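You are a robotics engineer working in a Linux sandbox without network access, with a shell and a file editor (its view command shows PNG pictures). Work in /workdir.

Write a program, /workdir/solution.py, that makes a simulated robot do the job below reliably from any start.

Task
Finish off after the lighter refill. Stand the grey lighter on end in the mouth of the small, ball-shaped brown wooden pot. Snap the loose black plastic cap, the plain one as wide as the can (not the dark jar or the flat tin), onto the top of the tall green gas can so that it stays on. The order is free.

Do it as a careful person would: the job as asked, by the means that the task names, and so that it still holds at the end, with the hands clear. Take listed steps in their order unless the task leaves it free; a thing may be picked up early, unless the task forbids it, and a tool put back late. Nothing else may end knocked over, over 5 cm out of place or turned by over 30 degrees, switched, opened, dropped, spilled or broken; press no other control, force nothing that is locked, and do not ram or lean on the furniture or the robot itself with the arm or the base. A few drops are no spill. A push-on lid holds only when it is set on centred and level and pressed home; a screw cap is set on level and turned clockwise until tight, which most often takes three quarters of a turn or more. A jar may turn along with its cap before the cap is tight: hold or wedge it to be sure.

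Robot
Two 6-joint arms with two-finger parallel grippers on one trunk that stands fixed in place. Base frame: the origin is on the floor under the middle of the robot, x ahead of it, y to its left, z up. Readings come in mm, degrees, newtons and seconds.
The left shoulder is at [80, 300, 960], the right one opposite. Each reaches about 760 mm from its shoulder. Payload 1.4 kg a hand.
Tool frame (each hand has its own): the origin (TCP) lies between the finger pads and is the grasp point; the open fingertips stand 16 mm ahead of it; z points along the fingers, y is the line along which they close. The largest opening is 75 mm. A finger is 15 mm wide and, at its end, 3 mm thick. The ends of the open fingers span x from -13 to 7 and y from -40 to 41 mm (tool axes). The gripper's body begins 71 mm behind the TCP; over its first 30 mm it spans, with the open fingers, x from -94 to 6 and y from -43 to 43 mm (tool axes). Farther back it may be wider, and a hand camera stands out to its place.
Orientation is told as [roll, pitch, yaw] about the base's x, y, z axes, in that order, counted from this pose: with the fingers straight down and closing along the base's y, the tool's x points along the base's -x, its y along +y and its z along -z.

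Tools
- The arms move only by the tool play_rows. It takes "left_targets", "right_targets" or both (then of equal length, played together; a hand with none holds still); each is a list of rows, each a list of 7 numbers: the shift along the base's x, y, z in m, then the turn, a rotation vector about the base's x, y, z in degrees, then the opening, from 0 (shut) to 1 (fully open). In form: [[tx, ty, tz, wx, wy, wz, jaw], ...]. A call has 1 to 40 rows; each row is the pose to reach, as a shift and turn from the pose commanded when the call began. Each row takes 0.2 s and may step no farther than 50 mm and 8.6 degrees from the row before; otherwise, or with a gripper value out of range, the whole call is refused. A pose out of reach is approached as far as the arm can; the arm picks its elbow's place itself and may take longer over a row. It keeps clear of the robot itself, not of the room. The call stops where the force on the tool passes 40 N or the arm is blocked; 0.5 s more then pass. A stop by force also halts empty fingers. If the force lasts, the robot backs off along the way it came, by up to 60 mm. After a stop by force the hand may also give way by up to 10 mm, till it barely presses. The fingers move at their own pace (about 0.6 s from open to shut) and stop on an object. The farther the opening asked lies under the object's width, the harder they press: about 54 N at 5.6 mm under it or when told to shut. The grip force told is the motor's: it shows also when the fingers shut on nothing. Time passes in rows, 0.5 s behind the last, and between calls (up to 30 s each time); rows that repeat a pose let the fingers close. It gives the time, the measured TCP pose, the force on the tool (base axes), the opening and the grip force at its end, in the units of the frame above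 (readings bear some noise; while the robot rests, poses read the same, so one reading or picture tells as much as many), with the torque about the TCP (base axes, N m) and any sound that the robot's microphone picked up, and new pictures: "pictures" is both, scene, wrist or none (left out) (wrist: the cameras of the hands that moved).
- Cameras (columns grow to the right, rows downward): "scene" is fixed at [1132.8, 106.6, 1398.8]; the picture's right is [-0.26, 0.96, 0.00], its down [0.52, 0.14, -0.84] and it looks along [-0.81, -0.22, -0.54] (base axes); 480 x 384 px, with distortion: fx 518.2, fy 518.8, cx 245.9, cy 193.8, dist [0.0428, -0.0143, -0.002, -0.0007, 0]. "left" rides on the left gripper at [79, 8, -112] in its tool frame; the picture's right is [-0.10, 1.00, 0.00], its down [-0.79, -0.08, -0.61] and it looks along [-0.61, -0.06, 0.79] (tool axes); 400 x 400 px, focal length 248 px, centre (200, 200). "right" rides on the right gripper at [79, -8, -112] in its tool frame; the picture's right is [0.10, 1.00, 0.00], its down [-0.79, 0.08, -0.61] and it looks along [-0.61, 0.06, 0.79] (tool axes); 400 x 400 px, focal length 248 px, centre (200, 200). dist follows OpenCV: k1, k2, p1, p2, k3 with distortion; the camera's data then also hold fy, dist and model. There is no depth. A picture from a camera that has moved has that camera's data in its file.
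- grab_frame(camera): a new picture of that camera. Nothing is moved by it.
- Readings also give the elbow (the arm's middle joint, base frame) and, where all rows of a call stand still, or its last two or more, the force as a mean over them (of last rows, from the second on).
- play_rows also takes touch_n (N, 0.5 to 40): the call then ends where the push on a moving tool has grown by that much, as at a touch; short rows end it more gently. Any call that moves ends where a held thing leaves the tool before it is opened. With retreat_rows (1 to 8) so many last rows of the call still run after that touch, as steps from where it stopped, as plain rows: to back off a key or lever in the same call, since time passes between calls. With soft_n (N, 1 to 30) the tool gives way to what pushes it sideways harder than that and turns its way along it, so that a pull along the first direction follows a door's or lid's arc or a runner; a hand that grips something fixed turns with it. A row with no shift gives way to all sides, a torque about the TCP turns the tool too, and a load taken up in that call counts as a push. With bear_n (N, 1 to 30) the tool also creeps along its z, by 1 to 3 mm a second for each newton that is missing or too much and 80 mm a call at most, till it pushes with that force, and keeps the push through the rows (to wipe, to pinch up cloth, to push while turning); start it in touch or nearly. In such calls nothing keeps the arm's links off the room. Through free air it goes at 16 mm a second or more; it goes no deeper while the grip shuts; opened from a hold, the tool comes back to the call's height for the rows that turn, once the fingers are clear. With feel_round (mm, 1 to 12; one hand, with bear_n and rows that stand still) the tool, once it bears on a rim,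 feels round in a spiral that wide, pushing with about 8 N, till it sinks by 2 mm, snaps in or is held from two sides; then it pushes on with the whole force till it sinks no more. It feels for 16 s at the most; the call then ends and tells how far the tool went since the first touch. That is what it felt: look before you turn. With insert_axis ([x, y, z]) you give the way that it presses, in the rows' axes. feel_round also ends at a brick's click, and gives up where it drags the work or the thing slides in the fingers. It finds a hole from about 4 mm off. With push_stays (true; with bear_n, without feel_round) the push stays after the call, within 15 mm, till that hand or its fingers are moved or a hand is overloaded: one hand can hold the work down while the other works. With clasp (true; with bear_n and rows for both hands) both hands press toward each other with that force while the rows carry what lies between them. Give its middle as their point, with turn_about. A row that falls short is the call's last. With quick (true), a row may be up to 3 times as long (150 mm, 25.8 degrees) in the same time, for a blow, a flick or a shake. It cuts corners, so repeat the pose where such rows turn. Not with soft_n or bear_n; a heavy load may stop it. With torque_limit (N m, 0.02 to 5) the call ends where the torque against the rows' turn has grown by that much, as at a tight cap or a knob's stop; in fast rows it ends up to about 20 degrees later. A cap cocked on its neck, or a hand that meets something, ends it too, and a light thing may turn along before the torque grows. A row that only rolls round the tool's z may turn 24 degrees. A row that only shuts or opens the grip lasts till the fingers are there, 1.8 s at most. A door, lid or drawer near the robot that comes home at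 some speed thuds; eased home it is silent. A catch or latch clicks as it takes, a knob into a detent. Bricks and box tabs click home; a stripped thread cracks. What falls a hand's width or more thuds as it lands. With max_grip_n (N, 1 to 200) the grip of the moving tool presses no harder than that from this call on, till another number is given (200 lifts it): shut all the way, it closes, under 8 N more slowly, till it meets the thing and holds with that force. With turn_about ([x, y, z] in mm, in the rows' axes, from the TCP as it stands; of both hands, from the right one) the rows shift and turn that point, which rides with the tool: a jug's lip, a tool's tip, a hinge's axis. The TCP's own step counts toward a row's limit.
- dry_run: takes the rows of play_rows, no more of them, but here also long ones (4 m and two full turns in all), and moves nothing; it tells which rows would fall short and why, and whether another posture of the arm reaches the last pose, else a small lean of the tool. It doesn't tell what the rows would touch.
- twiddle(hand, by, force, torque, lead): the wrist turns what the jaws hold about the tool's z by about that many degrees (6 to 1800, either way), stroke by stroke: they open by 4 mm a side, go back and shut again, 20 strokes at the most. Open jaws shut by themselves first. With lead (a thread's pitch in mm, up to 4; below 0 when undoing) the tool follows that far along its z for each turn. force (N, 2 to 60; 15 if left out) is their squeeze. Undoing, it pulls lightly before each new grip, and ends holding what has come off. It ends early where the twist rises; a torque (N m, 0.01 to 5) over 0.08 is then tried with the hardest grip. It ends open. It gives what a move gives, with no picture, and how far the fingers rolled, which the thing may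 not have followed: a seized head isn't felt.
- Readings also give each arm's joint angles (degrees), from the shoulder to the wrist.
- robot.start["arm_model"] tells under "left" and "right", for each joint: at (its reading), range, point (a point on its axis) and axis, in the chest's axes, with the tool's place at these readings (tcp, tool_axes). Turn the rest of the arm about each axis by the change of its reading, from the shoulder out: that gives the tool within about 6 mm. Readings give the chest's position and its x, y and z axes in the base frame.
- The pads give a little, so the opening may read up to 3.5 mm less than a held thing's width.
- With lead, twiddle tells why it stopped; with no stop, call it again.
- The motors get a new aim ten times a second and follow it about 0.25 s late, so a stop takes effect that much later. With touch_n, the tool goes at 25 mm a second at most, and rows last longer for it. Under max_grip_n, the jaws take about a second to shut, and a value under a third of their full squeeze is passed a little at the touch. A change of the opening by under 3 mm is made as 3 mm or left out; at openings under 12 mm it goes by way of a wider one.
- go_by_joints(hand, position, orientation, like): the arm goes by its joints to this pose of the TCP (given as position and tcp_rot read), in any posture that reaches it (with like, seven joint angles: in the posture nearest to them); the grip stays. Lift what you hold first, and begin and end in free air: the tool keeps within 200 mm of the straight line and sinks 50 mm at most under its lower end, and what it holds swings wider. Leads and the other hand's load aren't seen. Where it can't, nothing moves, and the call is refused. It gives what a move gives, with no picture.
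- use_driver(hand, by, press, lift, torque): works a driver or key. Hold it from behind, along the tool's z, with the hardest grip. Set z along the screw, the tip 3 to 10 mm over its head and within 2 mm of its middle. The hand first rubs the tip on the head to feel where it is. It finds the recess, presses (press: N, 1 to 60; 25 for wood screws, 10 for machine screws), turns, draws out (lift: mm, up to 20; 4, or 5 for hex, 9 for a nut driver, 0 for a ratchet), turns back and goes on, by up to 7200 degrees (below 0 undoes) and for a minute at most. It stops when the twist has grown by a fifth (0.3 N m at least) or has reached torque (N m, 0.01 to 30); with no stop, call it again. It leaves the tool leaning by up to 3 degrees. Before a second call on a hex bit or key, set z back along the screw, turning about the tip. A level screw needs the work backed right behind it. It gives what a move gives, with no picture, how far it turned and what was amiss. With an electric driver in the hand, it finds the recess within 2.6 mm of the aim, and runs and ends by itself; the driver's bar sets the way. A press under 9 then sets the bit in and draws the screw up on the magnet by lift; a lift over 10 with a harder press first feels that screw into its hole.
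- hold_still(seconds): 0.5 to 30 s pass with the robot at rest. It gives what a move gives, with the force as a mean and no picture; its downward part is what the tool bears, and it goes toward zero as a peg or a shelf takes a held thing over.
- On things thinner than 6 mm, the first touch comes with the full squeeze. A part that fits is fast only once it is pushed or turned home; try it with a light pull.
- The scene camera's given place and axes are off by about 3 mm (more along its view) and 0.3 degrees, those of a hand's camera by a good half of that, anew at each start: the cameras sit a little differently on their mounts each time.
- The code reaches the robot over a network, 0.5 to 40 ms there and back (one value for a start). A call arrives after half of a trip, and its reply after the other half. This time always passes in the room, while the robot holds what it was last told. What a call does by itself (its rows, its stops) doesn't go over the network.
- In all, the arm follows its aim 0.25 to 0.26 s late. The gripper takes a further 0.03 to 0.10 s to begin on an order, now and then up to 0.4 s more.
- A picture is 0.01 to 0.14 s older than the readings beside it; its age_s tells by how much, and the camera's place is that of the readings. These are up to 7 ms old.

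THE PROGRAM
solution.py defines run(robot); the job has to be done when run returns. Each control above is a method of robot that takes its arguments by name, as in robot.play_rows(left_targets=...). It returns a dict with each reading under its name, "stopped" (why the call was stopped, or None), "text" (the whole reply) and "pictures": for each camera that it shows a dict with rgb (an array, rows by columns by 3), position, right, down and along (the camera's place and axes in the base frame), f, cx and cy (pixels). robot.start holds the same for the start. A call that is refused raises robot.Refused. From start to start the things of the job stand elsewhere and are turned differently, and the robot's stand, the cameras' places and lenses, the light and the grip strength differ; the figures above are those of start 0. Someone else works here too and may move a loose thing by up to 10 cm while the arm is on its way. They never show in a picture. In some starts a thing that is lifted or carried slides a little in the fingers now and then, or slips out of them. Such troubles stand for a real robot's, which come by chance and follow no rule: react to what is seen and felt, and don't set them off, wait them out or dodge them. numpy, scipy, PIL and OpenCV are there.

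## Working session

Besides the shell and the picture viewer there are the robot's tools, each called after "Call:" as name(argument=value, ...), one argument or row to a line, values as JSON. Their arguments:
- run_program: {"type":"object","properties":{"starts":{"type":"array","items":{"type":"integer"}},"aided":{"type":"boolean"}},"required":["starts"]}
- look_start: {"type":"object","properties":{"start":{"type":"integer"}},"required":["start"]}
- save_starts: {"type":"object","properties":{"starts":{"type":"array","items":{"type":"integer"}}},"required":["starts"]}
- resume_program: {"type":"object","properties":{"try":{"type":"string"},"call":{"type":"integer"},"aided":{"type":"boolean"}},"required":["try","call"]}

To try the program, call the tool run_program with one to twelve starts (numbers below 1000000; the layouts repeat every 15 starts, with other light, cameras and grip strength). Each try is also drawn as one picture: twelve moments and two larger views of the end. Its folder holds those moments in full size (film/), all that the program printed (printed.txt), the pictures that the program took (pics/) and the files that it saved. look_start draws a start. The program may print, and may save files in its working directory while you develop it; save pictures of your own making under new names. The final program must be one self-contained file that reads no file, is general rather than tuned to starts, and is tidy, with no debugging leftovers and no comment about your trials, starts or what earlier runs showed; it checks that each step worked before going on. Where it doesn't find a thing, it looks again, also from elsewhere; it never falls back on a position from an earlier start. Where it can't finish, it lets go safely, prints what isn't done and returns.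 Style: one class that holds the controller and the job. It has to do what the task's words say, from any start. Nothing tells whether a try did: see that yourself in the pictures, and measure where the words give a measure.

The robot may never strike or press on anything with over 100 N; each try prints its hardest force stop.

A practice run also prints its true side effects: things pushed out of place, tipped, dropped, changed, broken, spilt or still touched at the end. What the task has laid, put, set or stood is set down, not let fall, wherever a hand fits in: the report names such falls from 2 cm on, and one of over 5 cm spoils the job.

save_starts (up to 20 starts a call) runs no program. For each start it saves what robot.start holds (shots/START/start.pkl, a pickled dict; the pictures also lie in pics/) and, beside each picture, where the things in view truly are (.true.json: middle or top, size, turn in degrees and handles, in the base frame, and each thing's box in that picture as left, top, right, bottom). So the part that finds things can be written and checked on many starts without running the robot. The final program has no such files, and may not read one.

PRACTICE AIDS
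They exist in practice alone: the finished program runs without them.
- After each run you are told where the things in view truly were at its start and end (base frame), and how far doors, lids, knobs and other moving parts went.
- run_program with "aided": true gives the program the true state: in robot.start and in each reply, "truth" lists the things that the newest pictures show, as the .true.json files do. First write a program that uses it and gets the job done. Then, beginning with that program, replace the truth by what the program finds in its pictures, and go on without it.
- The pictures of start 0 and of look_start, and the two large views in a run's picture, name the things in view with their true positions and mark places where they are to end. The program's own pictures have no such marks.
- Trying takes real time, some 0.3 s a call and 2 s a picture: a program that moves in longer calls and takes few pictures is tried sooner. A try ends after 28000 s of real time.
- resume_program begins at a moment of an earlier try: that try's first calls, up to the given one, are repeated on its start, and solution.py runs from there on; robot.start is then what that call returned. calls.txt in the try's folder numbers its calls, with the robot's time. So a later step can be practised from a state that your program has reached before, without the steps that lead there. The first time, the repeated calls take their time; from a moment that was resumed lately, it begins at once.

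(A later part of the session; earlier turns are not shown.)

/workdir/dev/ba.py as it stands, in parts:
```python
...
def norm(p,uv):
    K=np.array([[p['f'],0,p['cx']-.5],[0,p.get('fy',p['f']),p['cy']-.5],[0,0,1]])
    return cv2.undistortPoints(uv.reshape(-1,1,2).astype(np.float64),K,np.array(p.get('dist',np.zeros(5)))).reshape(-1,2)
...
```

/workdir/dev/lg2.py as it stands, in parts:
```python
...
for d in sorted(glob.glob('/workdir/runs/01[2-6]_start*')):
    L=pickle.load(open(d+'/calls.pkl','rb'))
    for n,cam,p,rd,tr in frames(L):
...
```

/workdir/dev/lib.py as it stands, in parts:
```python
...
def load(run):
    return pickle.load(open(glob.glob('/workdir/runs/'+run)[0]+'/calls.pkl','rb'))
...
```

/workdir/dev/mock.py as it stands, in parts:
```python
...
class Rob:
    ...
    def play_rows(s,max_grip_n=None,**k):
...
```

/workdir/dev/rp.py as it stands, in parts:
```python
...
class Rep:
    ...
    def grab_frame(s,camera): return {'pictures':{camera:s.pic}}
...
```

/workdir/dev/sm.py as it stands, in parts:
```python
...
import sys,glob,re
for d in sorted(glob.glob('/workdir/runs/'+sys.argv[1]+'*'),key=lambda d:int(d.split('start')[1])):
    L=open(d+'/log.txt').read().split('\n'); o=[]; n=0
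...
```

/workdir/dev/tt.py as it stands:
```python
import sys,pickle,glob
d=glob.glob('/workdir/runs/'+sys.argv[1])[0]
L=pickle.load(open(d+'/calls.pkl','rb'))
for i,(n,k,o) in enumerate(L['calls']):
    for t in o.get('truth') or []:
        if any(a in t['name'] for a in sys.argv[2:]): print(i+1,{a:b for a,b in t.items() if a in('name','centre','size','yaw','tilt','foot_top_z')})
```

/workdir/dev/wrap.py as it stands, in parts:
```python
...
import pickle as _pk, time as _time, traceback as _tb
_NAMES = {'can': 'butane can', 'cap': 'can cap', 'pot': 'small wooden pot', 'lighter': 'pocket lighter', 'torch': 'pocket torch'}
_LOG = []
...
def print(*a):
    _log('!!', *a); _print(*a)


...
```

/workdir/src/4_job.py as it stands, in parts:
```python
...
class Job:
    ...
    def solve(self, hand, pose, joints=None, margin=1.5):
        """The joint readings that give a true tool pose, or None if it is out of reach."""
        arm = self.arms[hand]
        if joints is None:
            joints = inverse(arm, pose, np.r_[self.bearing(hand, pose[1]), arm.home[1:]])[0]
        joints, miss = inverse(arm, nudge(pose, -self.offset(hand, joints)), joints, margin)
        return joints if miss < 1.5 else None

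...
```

View /workdir/v/a.png

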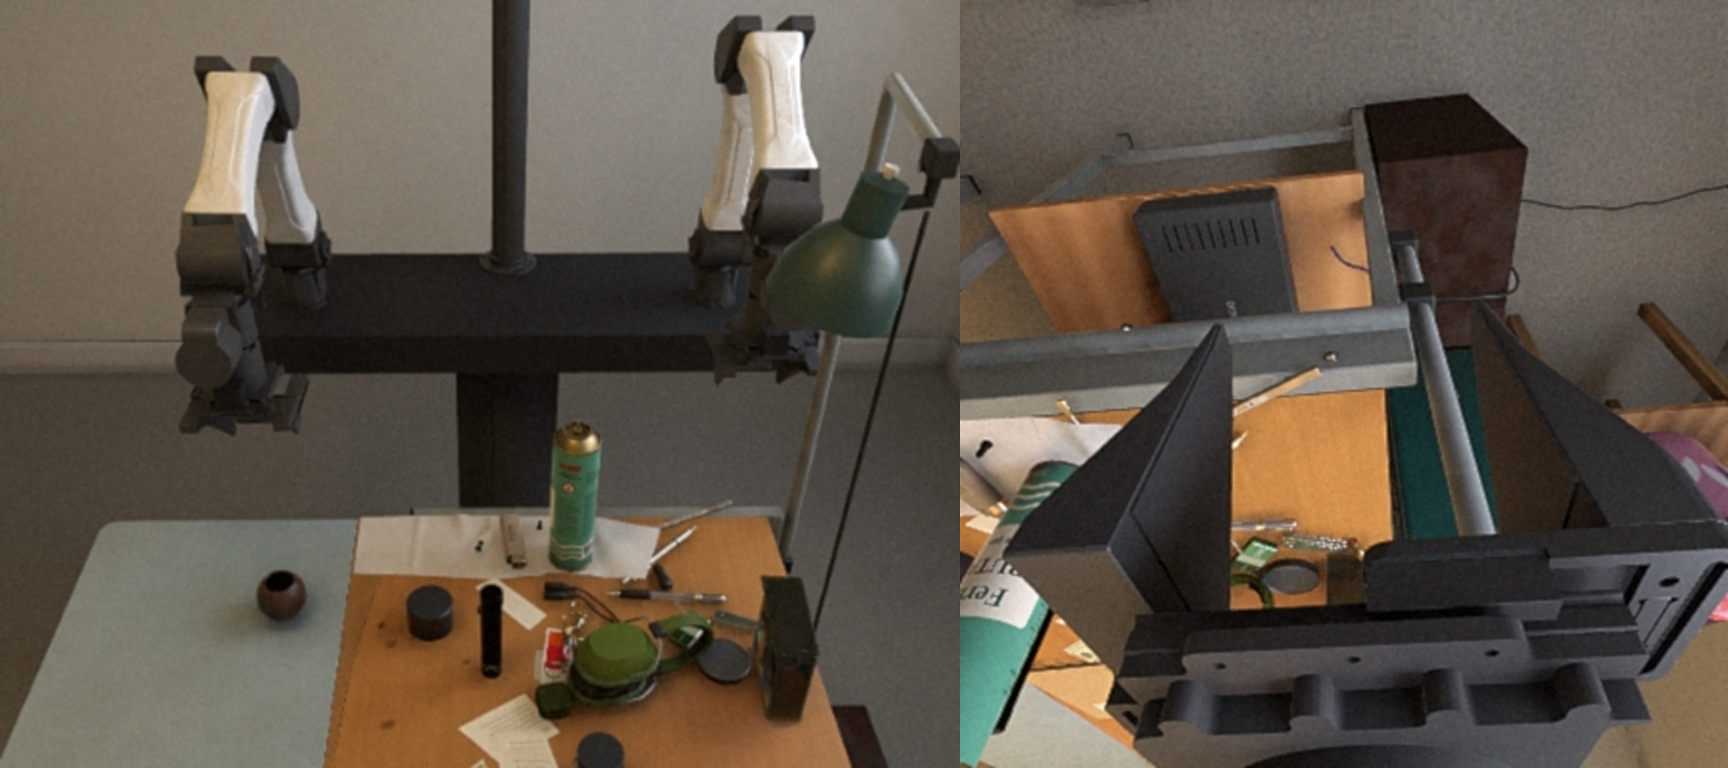

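```bash
cd /workdir; python3 - <<'E'
import pickle,cv2,numpy as np
ims=[]
for s in (0,1,2,10,13,5):
    d=pickle.load(open(f'shots/{s}/start.pkl','rb')); p=d['pictures']['scene']
    print(s,np.round(p['position']),np.round(p['along'],2),p['f'], d['left_position'])
    im=cv2.resize(p['rgb'][:330,330:,::-1],None,fx=2,fy=2,interpolation=cv2.INTER_CUBIC)
    for y in range(0,330,50): cv2.putText(im,str(y),(0,y*2+4),0,.4,(0,255,255))
    for x in range(350,480,50): cv2.putText(im,'|'+str(x),((x-330)*2-2,650),0,.4,(0,255,255))
    ims.append(im)
cv2.imwrite('v/a.png',np.hstack(ims))
E
```

```text
0 [1133.  107. 1399.] [-0.81 -0.22 -0.54] 518.2 [397.4, 297.3, 884.3]
1 [ 850. -382. 1592.] [-0.47  0.43 -0.77] 383.7 [396.8, 297.1, 884.8]
2 [1383.  -42. 1647.] [-0.81  0.01 -0.58] 518.2 [302.0, 297.8, 889.5]
10 [ 897.  -40. 1622.] [-0.6  0.  -0.8] 483.9 [396.2, 300.1, 885.6]
13 [ 212.  382. 1625.] [ 0.37 -0.53 -0.76] 518.2 [398.3, 302.8, 884.9]
5 [ 790. -458. 1559.] [-0.36  0.55 -0.75] 389.7 [399.6, 300.4, 884.7]
```

View /workdir/v/a.png

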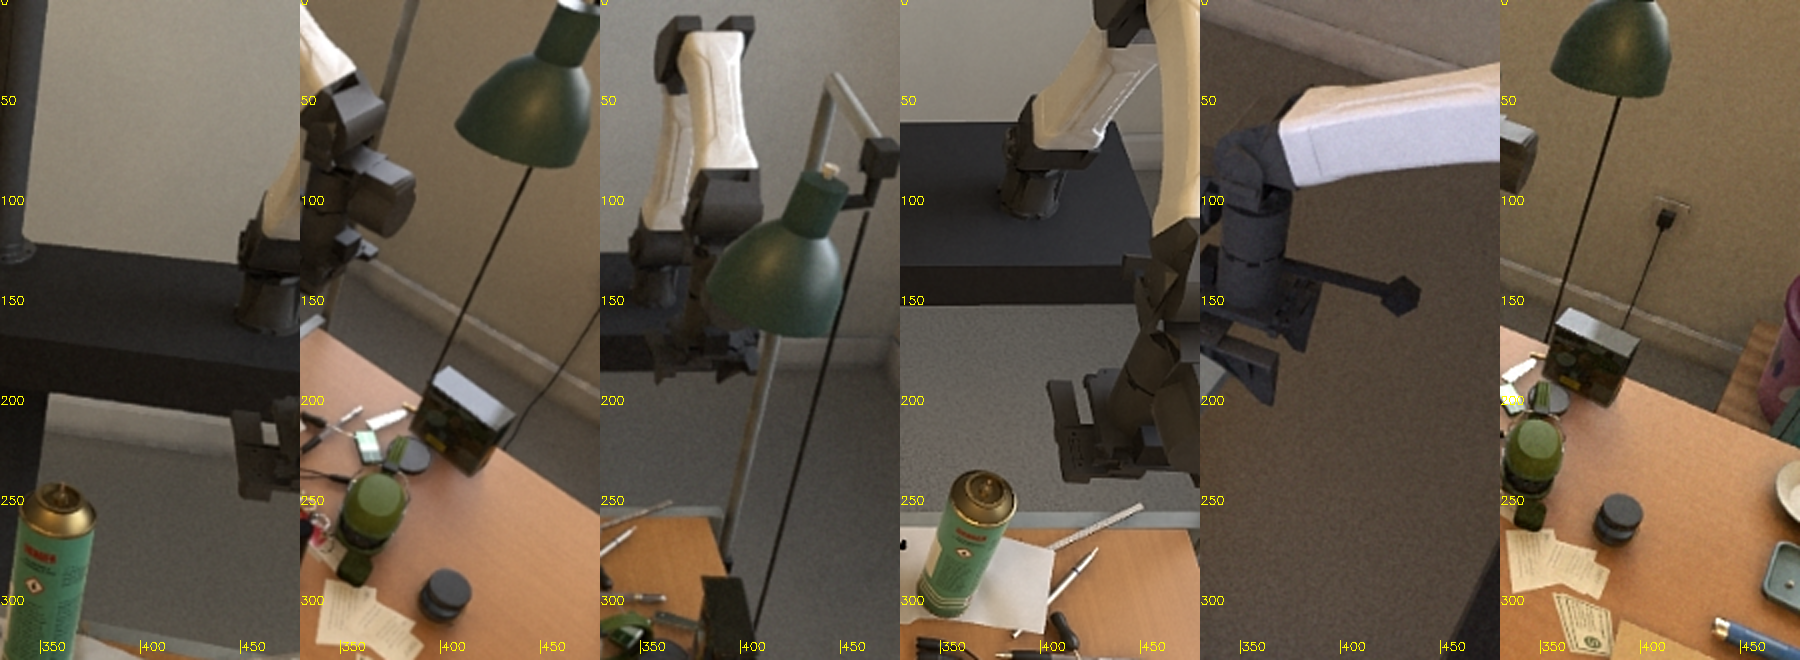

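```bash
cd /workdir; python3 - <<'E'
import pickle,cv2,numpy as np
np.set_printoptions(suppress=True,precision=0)
def ray(s,u,v,cam='scene',sh=(0,0,0)):
    p=pickle.load(open(f'shots/{s}/start.pkl','rb'))['pictures'][cam]
    x=(u-p['cx'])/p['f'];y=(v-p['cy'])/p['f']
    if 'dist' in p:
        K=np.array([[p['f'],0,p['cx']],[0,p['fy'],p['cy']],[0,0,1]]); x,y=cv2.undistortPoints(np.array([[[u,v]]],float),K,np.array(p['dist']))[0,0]
    d=np.array(p['along'])+x*np.array(p['right'])+y*np.array(p['down'])
    return np.array(p['position'])+sh,d/np.linalg.norm(d)
def tri(R):
    A=sum(np.eye(3)-np.outer(d,d) for o,d in R); b=sum((np.eye(3)-np.outer(d,d))@o for o,d in R); X=np.linalg.solve(A,b)
    return X,[round(np.linalg.norm(np.cross(X-o,d))) for o,d in R]
S=(0,50,0)
print('shade rim',tri([ray(1,410,66),ray(5,385,36),ray(2,416,150,sh=S)]))
print('neck',tri([ray(1,430,32),ray(2,435,112,sh=S)]))
def plane(a,b): 
    n=np.cross(a[1],b[1]); return n,n@a[0]
P=[plane(ray(1,338,150),ray(1,387,0)),plane(ray(2,395,275,sh=S),ray(2,446,39,sh=S))]
for z in (760,860,960,1060,1160,1260,1360):
    print(z,np.linalg.solve(np.array([P[0][0],P[1][0],[0,0,1]]),[P[0][1],P[1][1],z]))
o,d=ray(2,446,39,sh=S); t=(P[0][1]-P[0][0]@o)/(P[0][0]@d); print('elbow',o+t*d)
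P=[plane(ray(1,396,184),ray(1,446,84)),plane(ray(2,408,310,sh=S),ray(2,463,108,sh=S))]
for z in (760,960,1160,1300):
    print('cord',z,np.linalg.solve(np.array([P[0][0],P[1][0],[0,0,1]]),[P[0][1],P[1][1],z]))
for s in range(15):
    d=pickle.load(open(f'shots/{s}/start.pkl','rb')); print(s,d['left_position'],d['right_position'])
E
```

```text
shade rim (array([ 585.,  317., 1170.]), [25, 21, 5])
neck (array([ 557.,  351., 1223.]), [6, 6])
760 [395. 414. 760.]
860 [402. 410. 860.]
960 [410. 405. 960.]
1060 [ 417.  401. 1060.]
1160 [ 424.  397. 1160.]
1260 [ 432.  393. 1260.]
1360 [ 439.  388. 1360.]
elbow [ 436.  390. 1316.]
cord 760 [614. 371. 760.]
cord 960 [618. 369. 960.]
cord 1160 [ 622.  368. 1160.]
cord 1300 [ 625.  367. 1300.]
0 [397.4, 297.3, 884.3] [397.4, -297.4, 882.7]
1 [396.8, 297.1, 884.8] [397.6, -297.2, 884.3]
2 [302.0, 297.8, 889.5] [394.5, -303.1, 884.7]
3 [398.6, 299.5, 884.9] [397.3, -300.6, 884.2]
4 [397.0, 299.7, 885.2] [397.7, -299.7, 884.3]
5 [399.6, 300.4, 884.7] [396.4, -298.5, 884.3]
6 [398.4, 297.8, 885.4] [398.7, -297.4, 884.5]
7 [396.8, 300.8, 884.6] [397.0, -299.7, 884.3]
8 [398.4, 297.1, 885.1] [395.4, -299.3, 884.4]
9 [397.4, 300.9, 885.3] [397.9, -297.5, 884.3]
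10 [396.2, 300.1, 885.6] [398.8, -303.2, 884.8]
11 [397.2, 297.9, 885.8] [399.0, -298.3, 884.4]
12 [399.1, 301.1, 885.0] [397.4, -296.9, 884.2]
13 [398.3, 302.8, 884.9] [398.6, -302.3, 884.0]
14 [307.8, 302.4, 885.0] [397.4, -299.5, 884.6]
```

```bash
cd /workdir; cat > dev/se.py <<'E'
"""se.py prefix : how far other things moved (from logged truth)"""
import sys,glob,pickle,numpy as np
for d in sorted(glob.glob('/workdir/runs/'+sys.argv[1]+'*'),key=lambda d:(d.split('/')[-1][:3],int(d.split('start')[1]))):
    L=pickle.load(open(d+'/calls.pkl','rb')); first={}; last={}
    for o in [L['start']]+[c[2] for c in L['calls']]:
        for t in o.get('truth') or []:
            first.setdefault(t['name'],t); last[t['name']]=t
    out=[]
    for n,a in first.items():
        b=last[n]
        if 'centre' not in a or n in('pocket lighter','can cap'): continue
        m=np.linalg.norm(np.subtract(a['centre'],b['centre'])); ti=abs(a.get('tilt',0)-b.get('tilt',0))
        s=''
        if 'own_corners' in a: s=' c%d'%np.linalg.norm(np.subtract(a['own_corners'],b['own_corners']),axis=1).max()
        if m>3 or ti>10 or s: out.append(f"{n.split()[-1]} {m:.0f}"+(f' t{ti}' if ti>5 else '')+s)
    print(d.split('/')[-1],'; '.join(out))
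E
python3 dev/se.py 01[789]
```

```text
017_start4 nozzle 13 t102; socket 13; strip 2 c3; plaster 0 c0; sachet 0 c0; tab 0 c0; receipt 0 c0
018_start4 lead 9; strip 2 c8; pin 4; plaster 2 c3; lever 167; tab 0 c0; sachet 0 c0
019_start0 nozzle 1 t21; socket 13; strip 2 c5; pin 8; wheel 305; plaster 1 c2; lever 158; tab 0 c0; sachet 0 c0; receipt 0 c0
019_start1 lead 9; socket 13; strip 18 c47; pin 9; plaster 5 c12; lever 141; tab 0 c0; sachet 0 c0
019_start2 can 4; pin 36; strip 27 c79; nozzle 3 t18; socket 13; plaster 1 c2; lead 9; lever 121; tab 0 c0; receipt 0 c0; sachet 0 c0
019_start3 can 7; nozzle 6 t38; lead 9; pin 13; strip 10 c24; plaster 11 c20; lever 171; tab 0 c0; sachet 0 c0
019_start5 lead 9; strip 4 c15; pin 9; plaster 2 c2
019_start6 strip 2 c5; pin 3; plaster 0 c0
019_start10 nozzle 1 t20; lead 9; pin 5; strip 2 c4; plaster 2 c4
019_start13 can 6; nozzle 14 t100; lead 9; strip 5 c10; pin 6; plaster 4 c4; lever 121; tab 0 c0; sachet 0 c0
```

```bash
cd /workdir; cat > dev/px.py <<'E'
import sys
run,call,prof=sys.argv[1],int(sys.argv[2]),eval(sys.argv[3])
import pickle,numpy as np
L=pickle.load(open(f'/workdir/runs/{run}/calls.pkl','rb')); rows=np.array(L['calls'][call-1][1]['left_targets'])
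print(np.round(rows,3))
full=rows[np.argmin(rows[:,2])]
R=[(full*f/14).tolist() for f in prof]+[[0]*7,rows[-1].tolist()]
open('/workdir/solution.py','w').write(f'''
import pickle
def run(robot):
    C=[]
    C.append(('grab_frame',0,robot.grab_frame(camera='scene')))
    o=robot.play_rows(left_targets={R},quick=True); print(o['heard'],o['stopped'],o['left_force'])
    robot.hold_still(seconds=2)
    C.append(('grab_frame',0,robot.grab_frame(camera='scene')))
    pickle.dump(dict(start=dict(),calls=C),open('calls.pkl','wb'))
''')
E
python3 dev/px.py 019_start2 102 "[14,14]"
```

```text
[[-1.1000e-02  7.0000e-03 -3.4000e-02  3.4190e+00  5.6710e+00  1.7400e-01
   0.0000e+00]
 [-2.0000e-02  1.3000e-02 -5.3000e-02  5.5700e+00  9.4620e+00  2.1100e-01
   0.0000e+00]
 [-3.0000e-02  1.8000e-02 -7.0000e-02  7.5390e+00  1.3204e+01  1.9000e-01
   0.0000e+00]
 [-3.0000e-02  1.8000e-02 -7.0000e-02  7.5390e+00  1.3204e+01  1.9000e-01
   0.0000e+00]
 [-1.5000e-02  8.0000e-03 -3.6000e-02  3.6980e+00  6.8280e+00  1.6100e-01
   0.0000e+00]
 [-6.0000e-03  3.0000e-03 -1.7000e-02  1.5140e+00  3.0540e+00  1.9800e-01
   0.0000e+00]
 [ 1.0000e-03 -1.0000e-03  3.0000e-03 -4.8700e-01 -6.6900e-01  2.7100e-01
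   0.0000e+00]
 [-1.0000e-03  0.0000e+00  2.0000e-03  5.7100e-01  1.3730e+00  2.6100e-01
   0.0000e+00]]
```

Call:
resume_program(
  try="runs/019_start2",
  call=100,
  aided=true,
)

```text
start 2: the program ran to its end; ended at 155 s after 4 calls; force stops 0; side effects: none; picture: runs/020_start2/film.png
truly, at the start (base frame, mm): pocket lighter middle [478.0, -5.0, 768.0], turned -85.0 degrees; small wooden pot middle [581.0, -265.0, 784.0], turned 71.0 degrees; butane can middle [499.0, 63.0, 857.0], turned -75.0 degrees; square file middle [433.0, 217.0, 763.0], turned -65.0 degrees; mechanical pencil middle [499.0, 169.0, 764.0], turned -48.0 degrees; steel micro spatula middle [465.0, 105.0, 762.0], turned 6.0 degrees; push pin middle [488.0, -47.0, 765.0], turned 76.0 degrees; stubby screwdriver middle [562.0, 171.0, 770.0], turned 14.0 degrees; can cap middle [600.0, -100.0, 778.0], turned 0.0 degrees; ballpoint pen middle [566.0, 165.0, 765.0], turned -94.0 degrees; paper tissue strip middle [480.0, -24.0, 761.0], its own corners [[427.0, -193.0, 760.0], [523.0, -193.0, 760.0], [545.0, 145.0, 771.0], [441.0, 129.0, 763.0]], 100% lying open; clipper lever middle [604.0, 241.0, 767.0], turned to -0.0 degrees (shut 0.0, open 360.0); thick filling nozzle middle [450.0, 28.0, 767.0], turned 0.0 degrees; nail clipper middle [605.0, 243.0, 765.0], turned -109.0 degrees; brass spacer middle [618.0, 281.0, 764.0], turned 16.0 degrees; chewing gum pack middle [617.0, 184.0, 764.0], turned -39.0 degrees
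truly, at the end (base frame, mm): pocket lighter middle [580.0, -266.0, 804.0], turned -79.0 degrees; small wooden pot middle [581.0, -265.0, 784.0], turned 71.0 degrees; butane can middle [501.0, 64.0, 857.0], turned -90.0 degrees; can cap middle [501.0, 64.0, 959.0], turned -30.0 degrees; torch tail cap middle [665.0, -33.0, 872.0], turned -90.0 degrees; thick filling nozzle middle [447.0, 42.0, 764.0], turned -61.0 degrees; splitter socket middle [552.0, 47.0, 765.0], turned 82.0 degrees; steel micro spatula middle [464.0, 104.0, 762.0], turned 6.0 degrees; splitter socket middle [565.0, 45.0, 765.0], turned 88.0 degrees; paper tissue strip middle [474.0, -18.0, 764.0], its own corners [[422.0, -181.0, 760.0], [518.0, -175.0, 760.0], [555.0, 111.0, 782.0], [456.0, 135.0, 772.0]], 96% lying open; splitter lead middle [580.0, 92.0, 764.0]; thin gold ring middle [583.0, 68.0, 762.0], turned 19.0 degrees; splitter lead middle [588.0, 88.0, 764.0]; push pin middle [475.0, -33.0, 766.0], turned 94.0 degrees; mechanical pencil middle [499.0, 169.0, 764.0], turned -48.0 degrees; stubby screwdriver middle [562.0, 171.0, 770.0], turned 14.0 degrees
truly, parts that move: clipper lever turns from 0 (shut) to 360 (open) degrees: -0 at the start, -0 to -0 on the way, -0 at the end; torch button slides from 0 (shut) to 2 (open) mm: -0 at the start, -0 to -0 on the way, -0 at the end
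snap None [-1.7, 0.6, -0.4]
```

```bash
cd /workdir; sed -i 's/^print(np.round(rows,3))$//' dev/px.py; python3 dev/se.py 020; python3 dev/px.py 019_start2 102 "[15]"
```

```text
020_start2 nozzle 12 t76; socket 13; strip 8 c37; lead 9; pin 16
```

Call:
resume_program(
  try="runs/019_start2",
  call=100,
  aided=true,
)

```text
start 2: the program ran to its end; ended at 155 s after 4 calls; force stops 0; side effects: none; picture: runs/021_start2/film.png
truly, at the start (base frame, mm): pocket lighter middle [478.0, -5.0, 768.0], turned -85.0 degrees; small wooden pot middle [581.0, -265.0, 784.0], turned 71.0 degrees; butane can middle [499.0, 63.0, 857.0], turned -75.0 degrees; square file middle [433.0, 217.0, 763.0], turned -65.0 degrees; mechanical pencil middle [499.0, 169.0, 764.0], turned -48.0 degrees; steel micro spatula middle [465.0, 105.0, 762.0], turned 6.0 degrees; push pin middle [488.0, -47.0, 765.0], turned 76.0 degrees; stubby screwdriver middle [562.0, 171.0, 770.0], turned 14.0 degrees; can cap middle [600.0, -100.0, 778.0], turned 0.0 degrees; ballpoint pen middle [566.0, 165.0, 765.0], turned -94.0 degrees; paper tissue strip middle [480.0, -24.0, 761.0], its own corners [[427.0, -193.0, 760.0], [523.0, -193.0, 760.0], [545.0, 145.0, 771.0], [441.0, 129.0, 763.0]], 100% lying open; clipper lever middle [604.0, 241.0, 767.0], turned to -0.0 degrees (shut 0.0, open 360.0); thick filling nozzle middle [450.0, 28.0, 767.0], turned 0.0 degrees; nail clipper middle [605.0, 243.0, 765.0], turned -109.0 degrees; brass spacer middle [618.0, 281.0, 764.0], turned 16.0 degrees; chewing gum pack middle [617.0, 184.0, 764.0], turned -39.0 degrees
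truly, at the end (base frame, mm): pocket lighter middle [580.0, -266.0, 804.0], turned -79.0 degrees; small wooden pot middle [581.0, -265.0, 784.0], turned 71.0 degrees; butane can middle [505.0, 61.0, 857.0], turned -72.0 degrees; can cap middle [505.0, 61.0, 959.0], turned -13.0 degrees; torch tail cap middle [665.0, -33.0, 872.0], turned -90.0 degrees; splitter socket middle [552.0, 47.0, 765.0], turned 82.0 degrees; splitter socket middle [565.0, 45.0, 765.0], turned 88.0 degrees; paper tissue strip middle [479.0, -9.0, 764.0], its own corners [[438.0, -178.0, 760.0], [533.0, -170.0, 760.0], [542.0, 148.0, 769.0], [436.0, 139.0, 765.0]], 100% lying open; splitter lead middle [580.0, 92.0, 764.0]; thin gold ring middle [583.0, 68.0, 762.0], turned 19.0 degrees; splitter lead middle [588.0, 88.0, 764.0]; push pin middle [487.0, -34.0, 765.0], turned 112.0 degrees; mechanical pencil middle [499.0, 169.0, 764.0], turned -48.0 degrees; stubby screwdriver middle [562.0, 171.0, 770.0], turned 14.0 degrees; gold cluster ring middle [599.0, 58.0, 763.0], turned 53.0 degrees; ballpoint pen middle [566.0, 165.0, 765.0], turned -94.0 degrees
truly, parts that move: clipper lever turns from 0 (shut) to 360 (open) degrees: -0 at the start, -0 to -0 on the way, -0 at the end
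snap None [-12.1, 4.9, -6.2]
```

```bash
cd /workdir; python3 dev/se.py 021; python3 dev/px.py 019_start2 102 "[11]"
```

```text
021_start2 can 6; socket 13; strip 12 c15; lead 9; pin 6; plaster 0 c0
```

Call:
resume_program(
  try="runs/019_start2",
  call=100,
  aided=true,
)

```text
start 2: the program ran to its end; ended at 155 s after 4 calls; force stops 0; side effects: none; picture: runs/022_start2/film.png
truly, at the start (base frame, mm): pocket lighter middle [478.0, -5.0, 768.0], turned -85.0 degrees; small wooden pot middle [581.0, -265.0, 784.0], turned 71.0 degrees; butane can middle [499.0, 63.0, 857.0], turned -75.0 degrees; square file middle [433.0, 217.0, 763.0], turned -65.0 degrees; mechanical pencil middle [499.0, 169.0, 764.0], turned -48.0 degrees; steel micro spatula middle [465.0, 105.0, 762.0], turned 6.0 degrees; push pin middle [488.0, -47.0, 765.0], turned 76.0 degrees; stubby screwdriver middle [562.0, 171.0, 770.0], turned 14.0 degrees; can cap middle [600.0, -100.0, 778.0], turned 0.0 degrees; ballpoint pen middle [566.0, 165.0, 765.0], turned -94.0 degrees; paper tissue strip middle [480.0, -24.0, 761.0], its own corners [[427.0, -193.0, 760.0], [523.0, -193.0, 760.0], [545.0, 145.0, 771.0], [441.0, 129.0, 763.0]], 100% lying open; clipper lever middle [604.0, 241.0, 767.0], turned to -0.0 degrees (shut 0.0, open 360.0); thick filling nozzle middle [450.0, 28.0, 767.0], turned 0.0 degrees; nail clipper middle [605.0, 243.0, 765.0], turned -109.0 degrees; brass spacer middle [618.0, 281.0, 764.0], turned 16.0 degrees; chewing gum pack middle [617.0, 184.0, 764.0], turned -39.0 degrees
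truly, at the end (base frame, mm): pocket lighter middle [580.0, -266.0, 804.0], turned -79.0 degrees; small wooden pot middle [581.0, -265.0, 784.0], turned 71.0 degrees; butane can middle [500.0, 62.0, 857.0], turned -97.0 degrees; can cap middle [501.0, 63.0, 959.0], turned -37.0 degrees; torch tail cap middle [665.0, -33.0, 872.0], turned -90.0 degrees; splitter socket middle [552.0, 47.0, 765.0], turned 82.0 degrees; splitter socket middle [565.0, 45.0, 765.0], turned 88.0 degrees; paper tissue strip middle [476.0, -17.0, 764.0], its own corners [[416.0, -177.0, 760.0], [512.0, -177.0, 760.0], [563.0, 100.0, 782.0], [468.0, 136.0, 774.0]], 95% lying open; splitter lead middle [580.0, 92.0, 764.0]; thin gold ring middle [583.0, 68.0, 762.0], turned 19.0 degrees; splitter lead middle [588.0, 88.0, 764.0]; push pin middle [484.0, -36.0, 765.0], turned 75.0 degrees; mechanical pencil middle [499.0, 169.0, 764.0], turned -48.0 degrees; stubby screwdriver middle [562.0, 171.0, 770.0], turned 14.0 degrees; gold cluster ring middle [599.0, 58.0, 763.0], turned 53.0 degrees; wrapped plaster middle [572.0, -7.0, 760.0], its own corners [[547.0, -47.0, 760.0], [615.0, 10.0, 760.0], [615.0, 10.0, 760.0], [534.0, -23.0, 761.0]], 100% lying open
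truly, parts that move: clipper lever turns from 0 (shut) to 360 (open) degrees: -0 at the start, -0 to -0 on the way, -0 at the end
snap None [-4.4, 1.3, -2.1]
```

```bash
cd /workdir; python3 dev/se.py 022;  python3 dev/tt.py 022_start2 can tissue nozzle; python3 dev/px.py 019_start2 102 "[8]"
```

```text
022_start2 socket 13; strip 7 c49; lead 9; pin 6; plaster 3 c3
1 {'name': 'butane can', 'centre': [499.0, 63.0, 857.0], 'size': [53.0, 53.0, 192.0], 'yaw': -75.0, 'tilt': 0, 'foot_top_z': [761.0, 953.0]}
1 {'name': 'can cap', 'centre': [499.0, 63.0, 960.0], 'size': [54.0, 54.0, 36.0], 'yaw': -15.0, 'tilt': 0, 'foot_top_z': [942.0, 978.0]}
1 {'name': 'paper tissue strip', 'centre': [481.0, -21.0, 762.0]}
2 {'name': 'butane can', 'centre': [500.0, 62.0, 857.0], 'size': [53.0, 53.0, 192.0], 'yaw': -97.0, 'tilt': 1, 'foot_top_z': [760.0, 954.0]}
2 {'name': 'can cap', 'centre': [501.0, 63.0, 959.0], 'size': [54.0, 54.0, 36.0], 'yaw': -37.0, 'tilt': 1, 'foot_top_z': [941.0, 978.0]}
2 {'name': 'paper tissue strip', 'centre': [476.0, -17.0, 764.0]}
```

Call:
resume_program(
  try="runs/019_start2",
  call=100,
  aided=true,
)

```text
start 2: the program crashed; ended at 153 s after 2 calls; force stops 0; side effects: none; picture: runs/023_start2/film.png
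truly, at the start (base frame, mm): pocket lighter middle [478.0, -5.0, 768.0], turned -85.0 degrees; small wooden pot middle [581.0, -265.0, 784.0], turned 71.0 degrees; butane can middle [499.0, 63.0, 857.0], turned -75.0 degrees; square file middle [433.0, 217.0, 763.0], turned -65.0 degrees; mechanical pencil middle [499.0, 169.0, 764.0], turned -48.0 degrees; steel micro spatula middle [465.0, 105.0, 762.0], turned 6.0 degrees; push pin middle [488.0, -47.0, 765.0], turned 76.0 degrees; stubby screwdriver middle [562.0, 171.0, 770.0], turned 14.0 degrees; can cap middle [600.0, -100.0, 778.0], turned 0.0 degrees; ballpoint pen middle [566.0, 165.0, 765.0], turned -94.0 degrees; paper tissue strip middle [480.0, -24.0, 761.0], its own corners [[427.0, -193.0, 760.0], [523.0, -193.0, 760.0], [545.0, 145.0, 771.0], [441.0, 129.0, 763.0]], 100% lying open; clipper lever middle [604.0, 241.0, 767.0], turned to -0.0 degrees (shut 0.0, open 360.0); thick filling nozzle middle [450.0, 28.0, 767.0], turned 0.0 degrees; nail clipper middle [605.0, 243.0, 765.0], turned -109.0 degrees; brass spacer middle [618.0, 281.0, 764.0], turned 16.0 degrees; chewing gum pack middle [617.0, 184.0, 764.0], turned -39.0 degrees
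truly, at the end (base frame, mm): pocket lighter middle [580.0, -266.0, 804.0], turned -79.0 degrees; small wooden pot middle [581.0, -265.0, 784.0], turned 71.0 degrees; butane can middle [499.0, 63.0, 857.0], turned -75.0 degrees; can cap middle [499.0, 63.0, 960.0], turned -15.0 degrees; torch tail cap middle [665.0, -33.0, 872.0], turned -90.0 degrees; splitter socket middle [552.0, 47.0, 765.0], turned 82.0 degrees; splitter socket middle [565.0, 45.0, 765.0], turned 88.0 degrees; paper tissue strip middle [481.0, -21.0, 762.0], its own corners [[433.0, -189.0, 760.0], [528.0, -185.0, 760.0], [545.0, 145.0, 771.0], [441.0, 129.0, 763.0]], 100% lying open; splitter lead middle [580.0, 92.0, 764.0]; thin gold ring middle [583.0, 68.0, 762.0], turned 19.0 degrees; splitter lead middle [588.0, 88.0, 764.0]; mechanical pencil middle [499.0, 169.0, 764.0], turned -48.0 degrees; stubby screwdriver middle [562.0, 171.0, 770.0], turned 14.0 degrees; push pin middle [489.0, -40.0, 765.0], turned 71.0 degrees; gold cluster ring middle [599.0, 58.0, 763.0], turned 53.0 degrees; wrapped plaster middle [570.0, -9.0, 760.0], its own corners [[546.0, -49.0, 760.0], [612.0, 9.0, 760.0], [612.0, 9.0, 760.0], [532.0, -25.0, 762.0]], 100% lying open
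truly, parts that move: clipper lever turns from 0 (shut) to 360 (open) degrees: -0 at the start, -0 to -0 on the way, -0 at the end
Traceback (most recent call last):
  File "solution.py", line 6, in run
    o=robot.play_rows(left_targets=[[-0.017331531287113452, 0.010220533985265831, -0.039788919654397036, 4.308196093494219, 7.54504953598906, 0.10882202608516288, 0.0], [0, 0, 0, 0, 0, 0, 0], [-0.0006731191604253013, 0.00012755179230421732, 0.002018190101871255, 0.5709481158949892, 1.3729001803771674, 0.26075712913836185, 0.0]],quick=True); print(o['heard'],o['stopped'],o['left_force'])
                                                                                                                                                                                                                                                                                                                                                             ~^^^^^^^^^
KeyError: 'heard'
```

```bash
cd /workdir; sed -i "s/o\['heard'\]/o.get('heard')/" dev/px.py; python3 dev/px.py 019_start2 102 "[3,6,8,8,8,8,8,8,5,2]"
```

```text
(no output)
```

Call:
resume_program(
  try="runs/019_start2",
  call=100,
  aided=true,
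)

```text
start 2: the program ran to its end; ended at 157 s after 4 calls; force stops 0; side effects: none; picture: runs/024_start2/film.png
truly, at the start (base frame, mm): pocket lighter middle [478.0, -5.0, 768.0], turned -85.0 degrees; small wooden pot middle [581.0, -265.0, 784.0], turned 71.0 degrees; butane can middle [499.0, 63.0, 857.0], turned -75.0 degrees; square file middle [433.0, 217.0, 763.0], turned -65.0 degrees; mechanical pencil middle [499.0, 169.0, 764.0], turned -48.0 degrees; steel micro spatula middle [465.0, 105.0, 762.0], turned 6.0 degrees; push pin middle [488.0, -47.0, 765.0], turned 76.0 degrees; stubby screwdriver middle [562.0, 171.0, 770.0], turned 14.0 degrees; can cap middle [600.0, -100.0, 778.0], turned 0.0 degrees; ballpoint pen middle [566.0, 165.0, 765.0], turned -94.0 degrees; paper tissue strip middle [480.0, -24.0, 761.0], its own corners [[427.0, -193.0, 760.0], [523.0, -193.0, 760.0], [545.0, 145.0, 771.0], [441.0, 129.0, 763.0]], 100% lying open; clipper lever middle [604.0, 241.0, 767.0], turned to -0.0 degrees (shut 0.0, open 360.0); thick filling nozzle middle [450.0, 28.0, 767.0], turned 0.0 degrees; nail clipper middle [605.0, 243.0, 765.0], turned -109.0 degrees; brass spacer middle [618.0, 281.0, 764.0], turned 16.0 degrees; chewing gum pack middle [617.0, 184.0, 764.0], turned -39.0 degrees
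truly, at the end (base frame, mm): pocket lighter middle [580.0, -266.0, 804.0], turned -79.0 degrees; small wooden pot middle [581.0, -265.0, 784.0], turned 71.0 degrees; butane can middle [503.0, 68.0, 857.0], turned -85.0 degrees; can cap middle [504.0, 69.0, 960.0], turned -24.0 degrees; torch tail cap middle [665.0, -33.0, 872.0], turned -90.0 degrees; splitter socket middle [552.0, 47.0, 765.0], turned 82.0 degrees; splitter socket middle [565.0, 45.0, 765.0], turned 88.0 degrees; paper tissue strip middle [481.0, -19.0, 764.0], its own corners [[430.0, -182.0, 760.0], [525.0, -179.0, 760.0], [561.0, 117.0, 771.0], [458.0, 131.0, 781.0]], 95% lying open; splitter lead middle [580.0, 92.0, 764.0]; thin gold ring middle [583.0, 68.0, 762.0], turned 19.0 degrees; splitter lead middle [588.0, 88.0, 764.0]; stubby screwdriver middle [562.0, 171.0, 770.0], turned 14.0 degrees; mechanical pencil middle [499.0, 169.0, 764.0], turned -48.0 degrees; push pin middle [487.0, -34.0, 765.0], turned 78.0 degrees; gold cluster ring middle [599.0, 58.0, 763.0], turned 53.0 degrees; wrapped plaster middle [573.0, -8.0, 760.0], its own corners [[548.0, -48.0, 760.0], [615.0, 10.0, 760.0], [615.0, 10.0, 760.0], [534.0, -24.0, 761.0]], 100% lying open
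truly, parts that move: clipper lever turns from 0 (shut) to 360 (open) degrees: -0 at the start, -0 to -0 on the way, -0 at the end
None None [-6.8, 3.1, -2.9]
```

```bash
cd /workdir; for s in 0 1 2 3 13; do echo == $s; awk '/== seat_cap/,/== check_cap/' runs/019_start$s/log.txt | grep -E "grip cap|track can" | tail -6 | sed -E 's/merit.*(foot|at \[)/\1/' | cut -c1-150; done; sed -n '/== fetch_cap/,/== seat_cap/p' runs/019_start2/log.txt | cut -c1-190 | head -14
```

```text
== 0
   [81] grip cap foot [16.1, -0.4, 24.0] pitch 50.3 err [-6.8, -2.8, -2.2] true [547.0, 113.0, 983.0] tilt 1
   [81 left] track can ok at [540.1, 110.7, 869.0] err [-8.9, -2.3] true [549.0, 113.0, 857.0] tilt 0
   [83] grip cap foot [15.8, -0.4, 23.8] pitch 50.4 err [-6.3, -2.7, -2.2] true [548.0, 113.0, 974.0] tilt 1
   [83 left] track can ok at [540.1, 110.7, 869.0] err [-8.9, -2.3] true [549.0, 113.0, 857.0] tilt 0
   [85] grip cap foot [16.1, -0.3, 24.0] pitch 50.2 err [-6.9, -2.8, -1.8] true [546.0, 114.0, 969.0] tilt 1
   [85 left] track can ok at [540.1, 110.7, 869.0] err [-8.9, -2.3] true [549.0, 113.0, 857.0] tilt 0
== 1
   [75] grip cap foot [15.3, -0.1, 23.2] pitch 40.7 err [1.2, 1.2, -1.5] true [500.0, 112.0, 981.0] tilt 0
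   [75 left] track can ok at [499.8, 113.0, 869.0] err [0.8, -0.0] true [499.0, 113.0, 857.0] tilt 0
   [77] grip cap foot [15.4, -0.0, 23.3] pitch 40.7 err [0.3, -1.3, -0.8] true [500.0, 112.0, 971.0] tilt 0
   [77 left] track can ok at [499.8, 113.0, 869.0] err [0.8, -0.0] true [499.0, 113.0, 857.0] tilt 0
   [79] grip cap foot [15.3, 0.1, 23.3] pitch 40.7 err [0.4, 0.2, -1.0] true [499.0, 113.0, 969.0] tilt 1
   [79 left] track can ok at [499.8, 112.9, 869.0] err [0.8, -0.1] true [499.0, 113.0, 857.0] tilt 0
== 2
   [87] grip cap foot [19.5, 0.2, 20.1] pitch 52.8 err [9.1, 2.8, -0.9] true [498.0, 62.0, 966.0] tilt 1
   [87 left] track can ok at [508.4, 64.1, 869.0] err [9.4, 1.1] true [499.0, 63.0, 857.0] tilt 0
   [89] grip cap foot [19.4, 0.2, 20.1] pitch 52.9 err [8.5, 1.7, -0.6] true [500.0, 61.0, 967.0] tilt 0
   [89 left] track can ok at [508.4, 64.1, 869.0] err [9.4, 1.1] true [499.0, 63.0, 857.0] tilt 0
   [91] grip cap foot [19.3, 0.2, 19.9] pitch 52.9 err [9.1, 2.6, -0.6] true [500.0, 61.0, 967.0] tilt 0
   [91 left] track can ok at [508.4, 64.1, 869.0] err [9.4, 1.1] true [499.0, 63.0, 857.0] tilt 0
== 3
   [78] grip cap foot [25.9, 0.3, 27.6] pitch 41.7 err [-3.7, -0.3, 1.1] true [491.0, 117.0, 989.0] tilt 2
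   [78 left] track can ok at [497.6, 112.8, 869.0] err [-1.4, -0.2] true [499.0, 113.0, 857.0] tilt 0
   [80] grip cap foot [25.5, 0.5, 27.8] pitch 41.7 err [-3.0, 0.7, -0.2] true [500.0, 111.0, 979.0] tilt 2
   [80 left] track can ok at [497.6, 112.8, 869.0] err [-1.4, -0.2] true [499.0, 113.0, 857.0] tilt 0
   [82] grip cap foot [26.5, 0.4, 28.0] pitch 41.5 err [-1.9, 3.8, 1.1] true [501.0, 111.0, 969.0] tilt 4
   [82 left] track can ok at [497.5, 112.9, 869.0] err [-1.5, -0.1] true [499.0, 113.0, 857.0] tilt 0
== 13
   [73] grip cap foot [9.7, -0.0, 23.8] pitch 39.9 err [-7.2, -5.5, -2.2] true [538.0, 165.0, 995.0] tilt 1
   [73 left] track can ok at [537.8, 156.9, 869.0] err [-11.2, -6.1] true [549.0, 163.0, 857.0] tilt 0
   [75] grip cap foot [9.6, -0.1, 23.3] pitch 39.6 err [-8.1, -5.2, -2.8] true [548.0, 163.0, 983.0] tilt 1
   [75 left] track can ok at [537.9, 156.9, 869.0] err [-11.1, -6.1] true [549.0, 163.0, 857.0] tilt 0
   [77] grip cap foot [9.9, -0.1, 23.4] pitch 39.5 err [-10.3, -7.0, -2.8] true [548.0, 163.0, 971.0] tilt 1
   [77 left] track can ok at [538.0, 156.9, 869.0] err [-11.0, -6.1] true [549.0, 163.0, 857.0] tilt 0
== fetch_cap []
== find ['can']
== find ['cap']
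#54 t=86.9 play_rows right n=25  [343.7, -316.4, 960.6] [-3.8, -5.6, 2.3] w 55.1 F [-0.1, 0.7, -1.9]   | miss [-0.1, 1.6, 1.3]
== overlook ['left']
#55 t=91.2 play_rows left n=18  [405.0, 81.8, 992.7] [0.0, -26.7, -32.2] w 75.1 F [-2.8, 2.2, -1.7]   | miss [1.2, -0.6, -2.0]
   [56 left] track cap ok merit 0.99 m 0.99 sh 1.00 sur 0.9 tw [-18.1, 0.5, -22.0] at [604.1, -94.5, 778.5] err [4.1, 5.5] true [600.0, -100.0, 778.0] tilt 0
   [56 left] track can ok merit 0.90 m 0.90 sh 0.87 sur 1.2 tw [-0.4, 2.5, 4.1] at [504.2, 67.5, 869.0] err [5.2, 4.5] true [499.0, 63.0, 857.0] tilt 0
   [56 left] track pot ok merit 0.62 m 0.66 sh 0.38 sur 0.2 tw [-0.4, 0.1, 0.5] at [586.4, -258.5, 785.0] err [5.4, 6.5] true [581.0, -265.0, 784.0] tilt 0
== take ['left', 'cap']
#57 t=99.2 play_rows left n=30  [562.3, -77.3, 849.0] [1.3, -44.5, -23.3] w 75.1 F [-7.5, 6.5, 1.8]   | miss [-0.4, -0.5, 1.8]
   [58 left] track cap ok merit 0.99 m 0.99 sh 1.00 sur 2.5 tw [8.9, -2.7, 7.7] at [606.1, -96.4, 778.5] err [6.1, 3.6] true [600.0, -100.0, 778.0] tilt 0
#59 t=101.1 play_rows left n=6  [590.0, -82.4, 819.0] [1.1, -44.7, -22.5] w 75.1 F [-8.9, 6.9, 1.6]   | miss [0.3, 2.4, -0.5]
   [60 left] track cap ok merit 0.98 m 0.98 sh 1.00 sur 2.0 tw [4.7, -3.0, 0.1] at [607.1, -97.2, 778.5] err [7.1, 2.8] true [600.0, -100.0, 778.0] tilt 0
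```

```bash
cd /workdir; sed -n '/== fetch_cap/,/== seat_cap/p' runs/019_start2/log.txt | cut -c1-190 | sed -n 15,36p; sed -n '/== fetch_cap/,/== check_cap/p' runs/019_start3/log.txt | grep -E "grip cap|max_grip|track cap"| cut -c1-190;  python3 dev/sh.py 019_start2 3 1.1 60 62 63 65 67 69
```

```text
#61 t=103.0 play_rows left n=6  [600.2, -89.0, 780.8] [0.8, -44.7, -22.4] w 75.1 F [-4.4, 3.3, 3.5]   | miss [-0.5, 0.3, 1.8]
   [62 left] track cap ok merit 0.99 m 0.99 sh 1.00 sur 2.6 tw [2.3, -1.5, -5.1] at [607.5, -97.6, 778.5] err [7.5, 2.4] true [600.0, -100.0, 778.0] tilt 0
== settle ['left']
   [63 left] track cap NO merit 0.29 m 0.73 sh 1.00 sur 8.7 tw [3.0, -2.3, 3.9] at [607.5, -97.6, 778.5] err [7.5, 2.4] true [600.0, -100.0, 778.0] tilt 0
   [63 left] search cap NO merit 0.59 m 0.92 sh 1.00 sur 5.5 tw [0.6, 0.9, 4.1] at [607.5, -97.6, 778.5] err [7.5, 2.4] true [600.0, -100.0, 778.0] tilt 0
!! Setback: the cap is not where it was.
== fetch_cap []
== find ['can']
== find ['cap']
   [64 scene] track can ok merit 0.80 m 0.80 sh 1.00 sur 0.4 tw [3.1, -0.1, 3.5] at [507.3, 65.2, 869.0] err [8.3, 2.2] true [499.0, 63.0, 857.0] tilt 0
   [64 scene] track pot NO merit 0.00 m 0.74 sh 1.00 sur 0.5 tw [-12.5, -3.4, -13.4] at [588.0, -261.8, 785.0] err [7.0, 3.2] true [581.0, -265.0, 784.0] tilt 0
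   [64 scene] search cap ok merit 0.98 m 0.98 sh 1.00 sur 0.2 tw [-3.7, 0.4, -7.3] at [608.3, -97.6, 778.5] err [8.3, 2.4] true [600.0, -100.0, 778.0] tilt 0
== take ['left', 'cap']
#65 t=109.4 play_rows left n=14  [569.7, -80.0, 846.1] [1.4, -48.6, -22.7] w 75.1 F [2.7, -2.0, 1.2]   | miss [0.0, 0.6, -3.3]
   [66 left] track cap ok merit 0.99 m 0.99 sh 1.00 sur 1.4 tw [0.4, -2.9, 3.5] at [608.2, -97.7, 778.5] err [8.2, 2.3] true [600.0, -100.0, 778.0] tilt 0
#67 t=111.4 play_rows left n=6  [589.4, -87.4, 815.2] [1.6, -48.7, -22.6] w 75.1 F [-7.6, 5.7, 0.7]   | miss [-0.5, 0.6, -2.9]
   [68 left] track cap ok merit 0.99 m 0.99 sh 1.00 sur 1.4 tw [3.4, 0.3, 0.2] at [608.8, -98.1, 778.5] err [8.8, 1.9] true [600.0, -100.0, 778.0] tilt 0
#69 t=112.8 play_rows left n=3  [602.5, -90.5, 778.5] [0.8, -49.2, -22.2] w 75.1 F [-6.0, 4.4, 1.5]   | miss [0.9, 0.5, -1.0]
   [70 left] track cap ok merit 0.97 m 0.97 sh 1.00 sur 1.4 tw [2.2, -1.6, 0.1] at [609.2, -98.5, 778.5] err [9.2, 1.5] true [600.0, -100.0, 778.0] tilt 0
== settle ['left']
   [71 left] track cap ok merit 0.97 m 0.97 sh 1.00 sur 0.8 tw [0.7, -0.5, -0.1] at [609.3, -98.7, 778.5] err [9.3, 1.3] true [600.0, -100.0, 778.0] tilt 0
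#72 t=116.3 play_rows left n=3 {'max_grip_n': 8} [604.9, -92.3, 779.5] [0.5, -49.8, -22.0] w 47.3 F [-0.6, -1.1, 0.8]   | miss [2.7, -1.7, 0.9]
   [63 left] track cap ok merit 0.99 m 0.99 sh 1.00 sur 0.9 tw [11.5, -13.5, 15.6] at [599.1, -50.3, 778.5] err [-0.9, -0.3] true [600.0, -50.0, 778.0] tilt 0
   [65 left] track cap ok merit 0.98 m 0.98 sh 1.00 sur 1.1 tw [1.6, 0.2, -4.6] at [598.6, -49.9, 778.5] err [-1.4, 0.1] true [600.0, -50.0, 778.0] tilt 0
   [67 left] track cap ok merit 0.98 m 0.98 sh 1.00 sur 1.0 tw [1.8, -0.2, -0.7] at [598.3, -49.8, 778.5] err [-1.7, 0.2] true [600.0, -50.0, 778.0] tilt 0
   [69 left] track cap ok merit 0.98 m 0.98 sh 1.00 sur 2.9 tw [-1.0, -4.4, -1.7] at [598.1, -49.8, 778.5] err [-1.9, 0.2] true [600.0, -50.0, 778.0] tilt 0
   [70 left] track cap ok merit 0.98 m 0.98 sh 1.00 sur 1.0 tw [0.8, -0.6, -0.7] at [598.0, -49.9, 778.5] err [-2.0, 0.1] true [600.0, -50.0, 778.0] tilt 0
#71 t=104.7 play_rows left n=3 {'max_grip_n': 8} [601.0, -53.6, 800.3] [-0.9, -44.4, -31.7] w 49.5 F [3.1, -2.8, 1.8]   | miss [4.7, -1.2, 2.1]
   [73] grip cap merit 0.98 steady 0.26 tw [-0.7, 0.8, 0.6, 4.1, 0.2, 3.9] SLID foot [23.1, 0.1, 28.5] pitch 41.9 err [-1.9, -0.5, 1.3] true [602.0, -47.0, 802.0] tilt 1
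   [76] grip cap merit 0.99 steady 0.84 tw [0.4, 0.4, -0.1, 2.1, 0.3, -0.2]  foot [24.7, 0.4, 28.9] pitch 41.7 err [-1.0, 1.1, 2.8] true [428.0, 142.0, 979.0] tilt 2
   [78] grip cap merit 0.91 steady 0.45 tw [0.3, -0.2, -0.2, 2.8, 0.2, -0.9] SLID foot [25.9, 0.3, 27.6] pitch 41.7 err [-3.7, -0.3, 1.1] true [491.0, 117.0, 989.0] tilt 2
   [80] grip cap merit 0.79 steady 0.79 tw [0.0, -0.6, 0.2, -0.6, 0.2, 0.7]  foot [25.5, 0.5, 27.8] pitch 41.7 err [-3.0, 0.7, -0.2] true [500.0, 111.0, 979.0] tilt 2
   [82] grip cap merit 0.97 steady 0.85 tw [-0.2, -2.3, -0.1, -0.1, -0.1, 2.1]  foot [26.5, 0.4, 28.0] pitch 41.5 err [-1.9, 3.8, 1.1] true [501.0, 111.0, 969.0] tilt 4
#83 t=124.4 play_rows left n=3 {'max_grip_n': 200} [502.4, 109.7, 997.7] [-1.0, -44.4, -21.7] w 74.9 F [4.1, -1.1, 1.6]   | miss [0.0, -0.1, -1.7]
```

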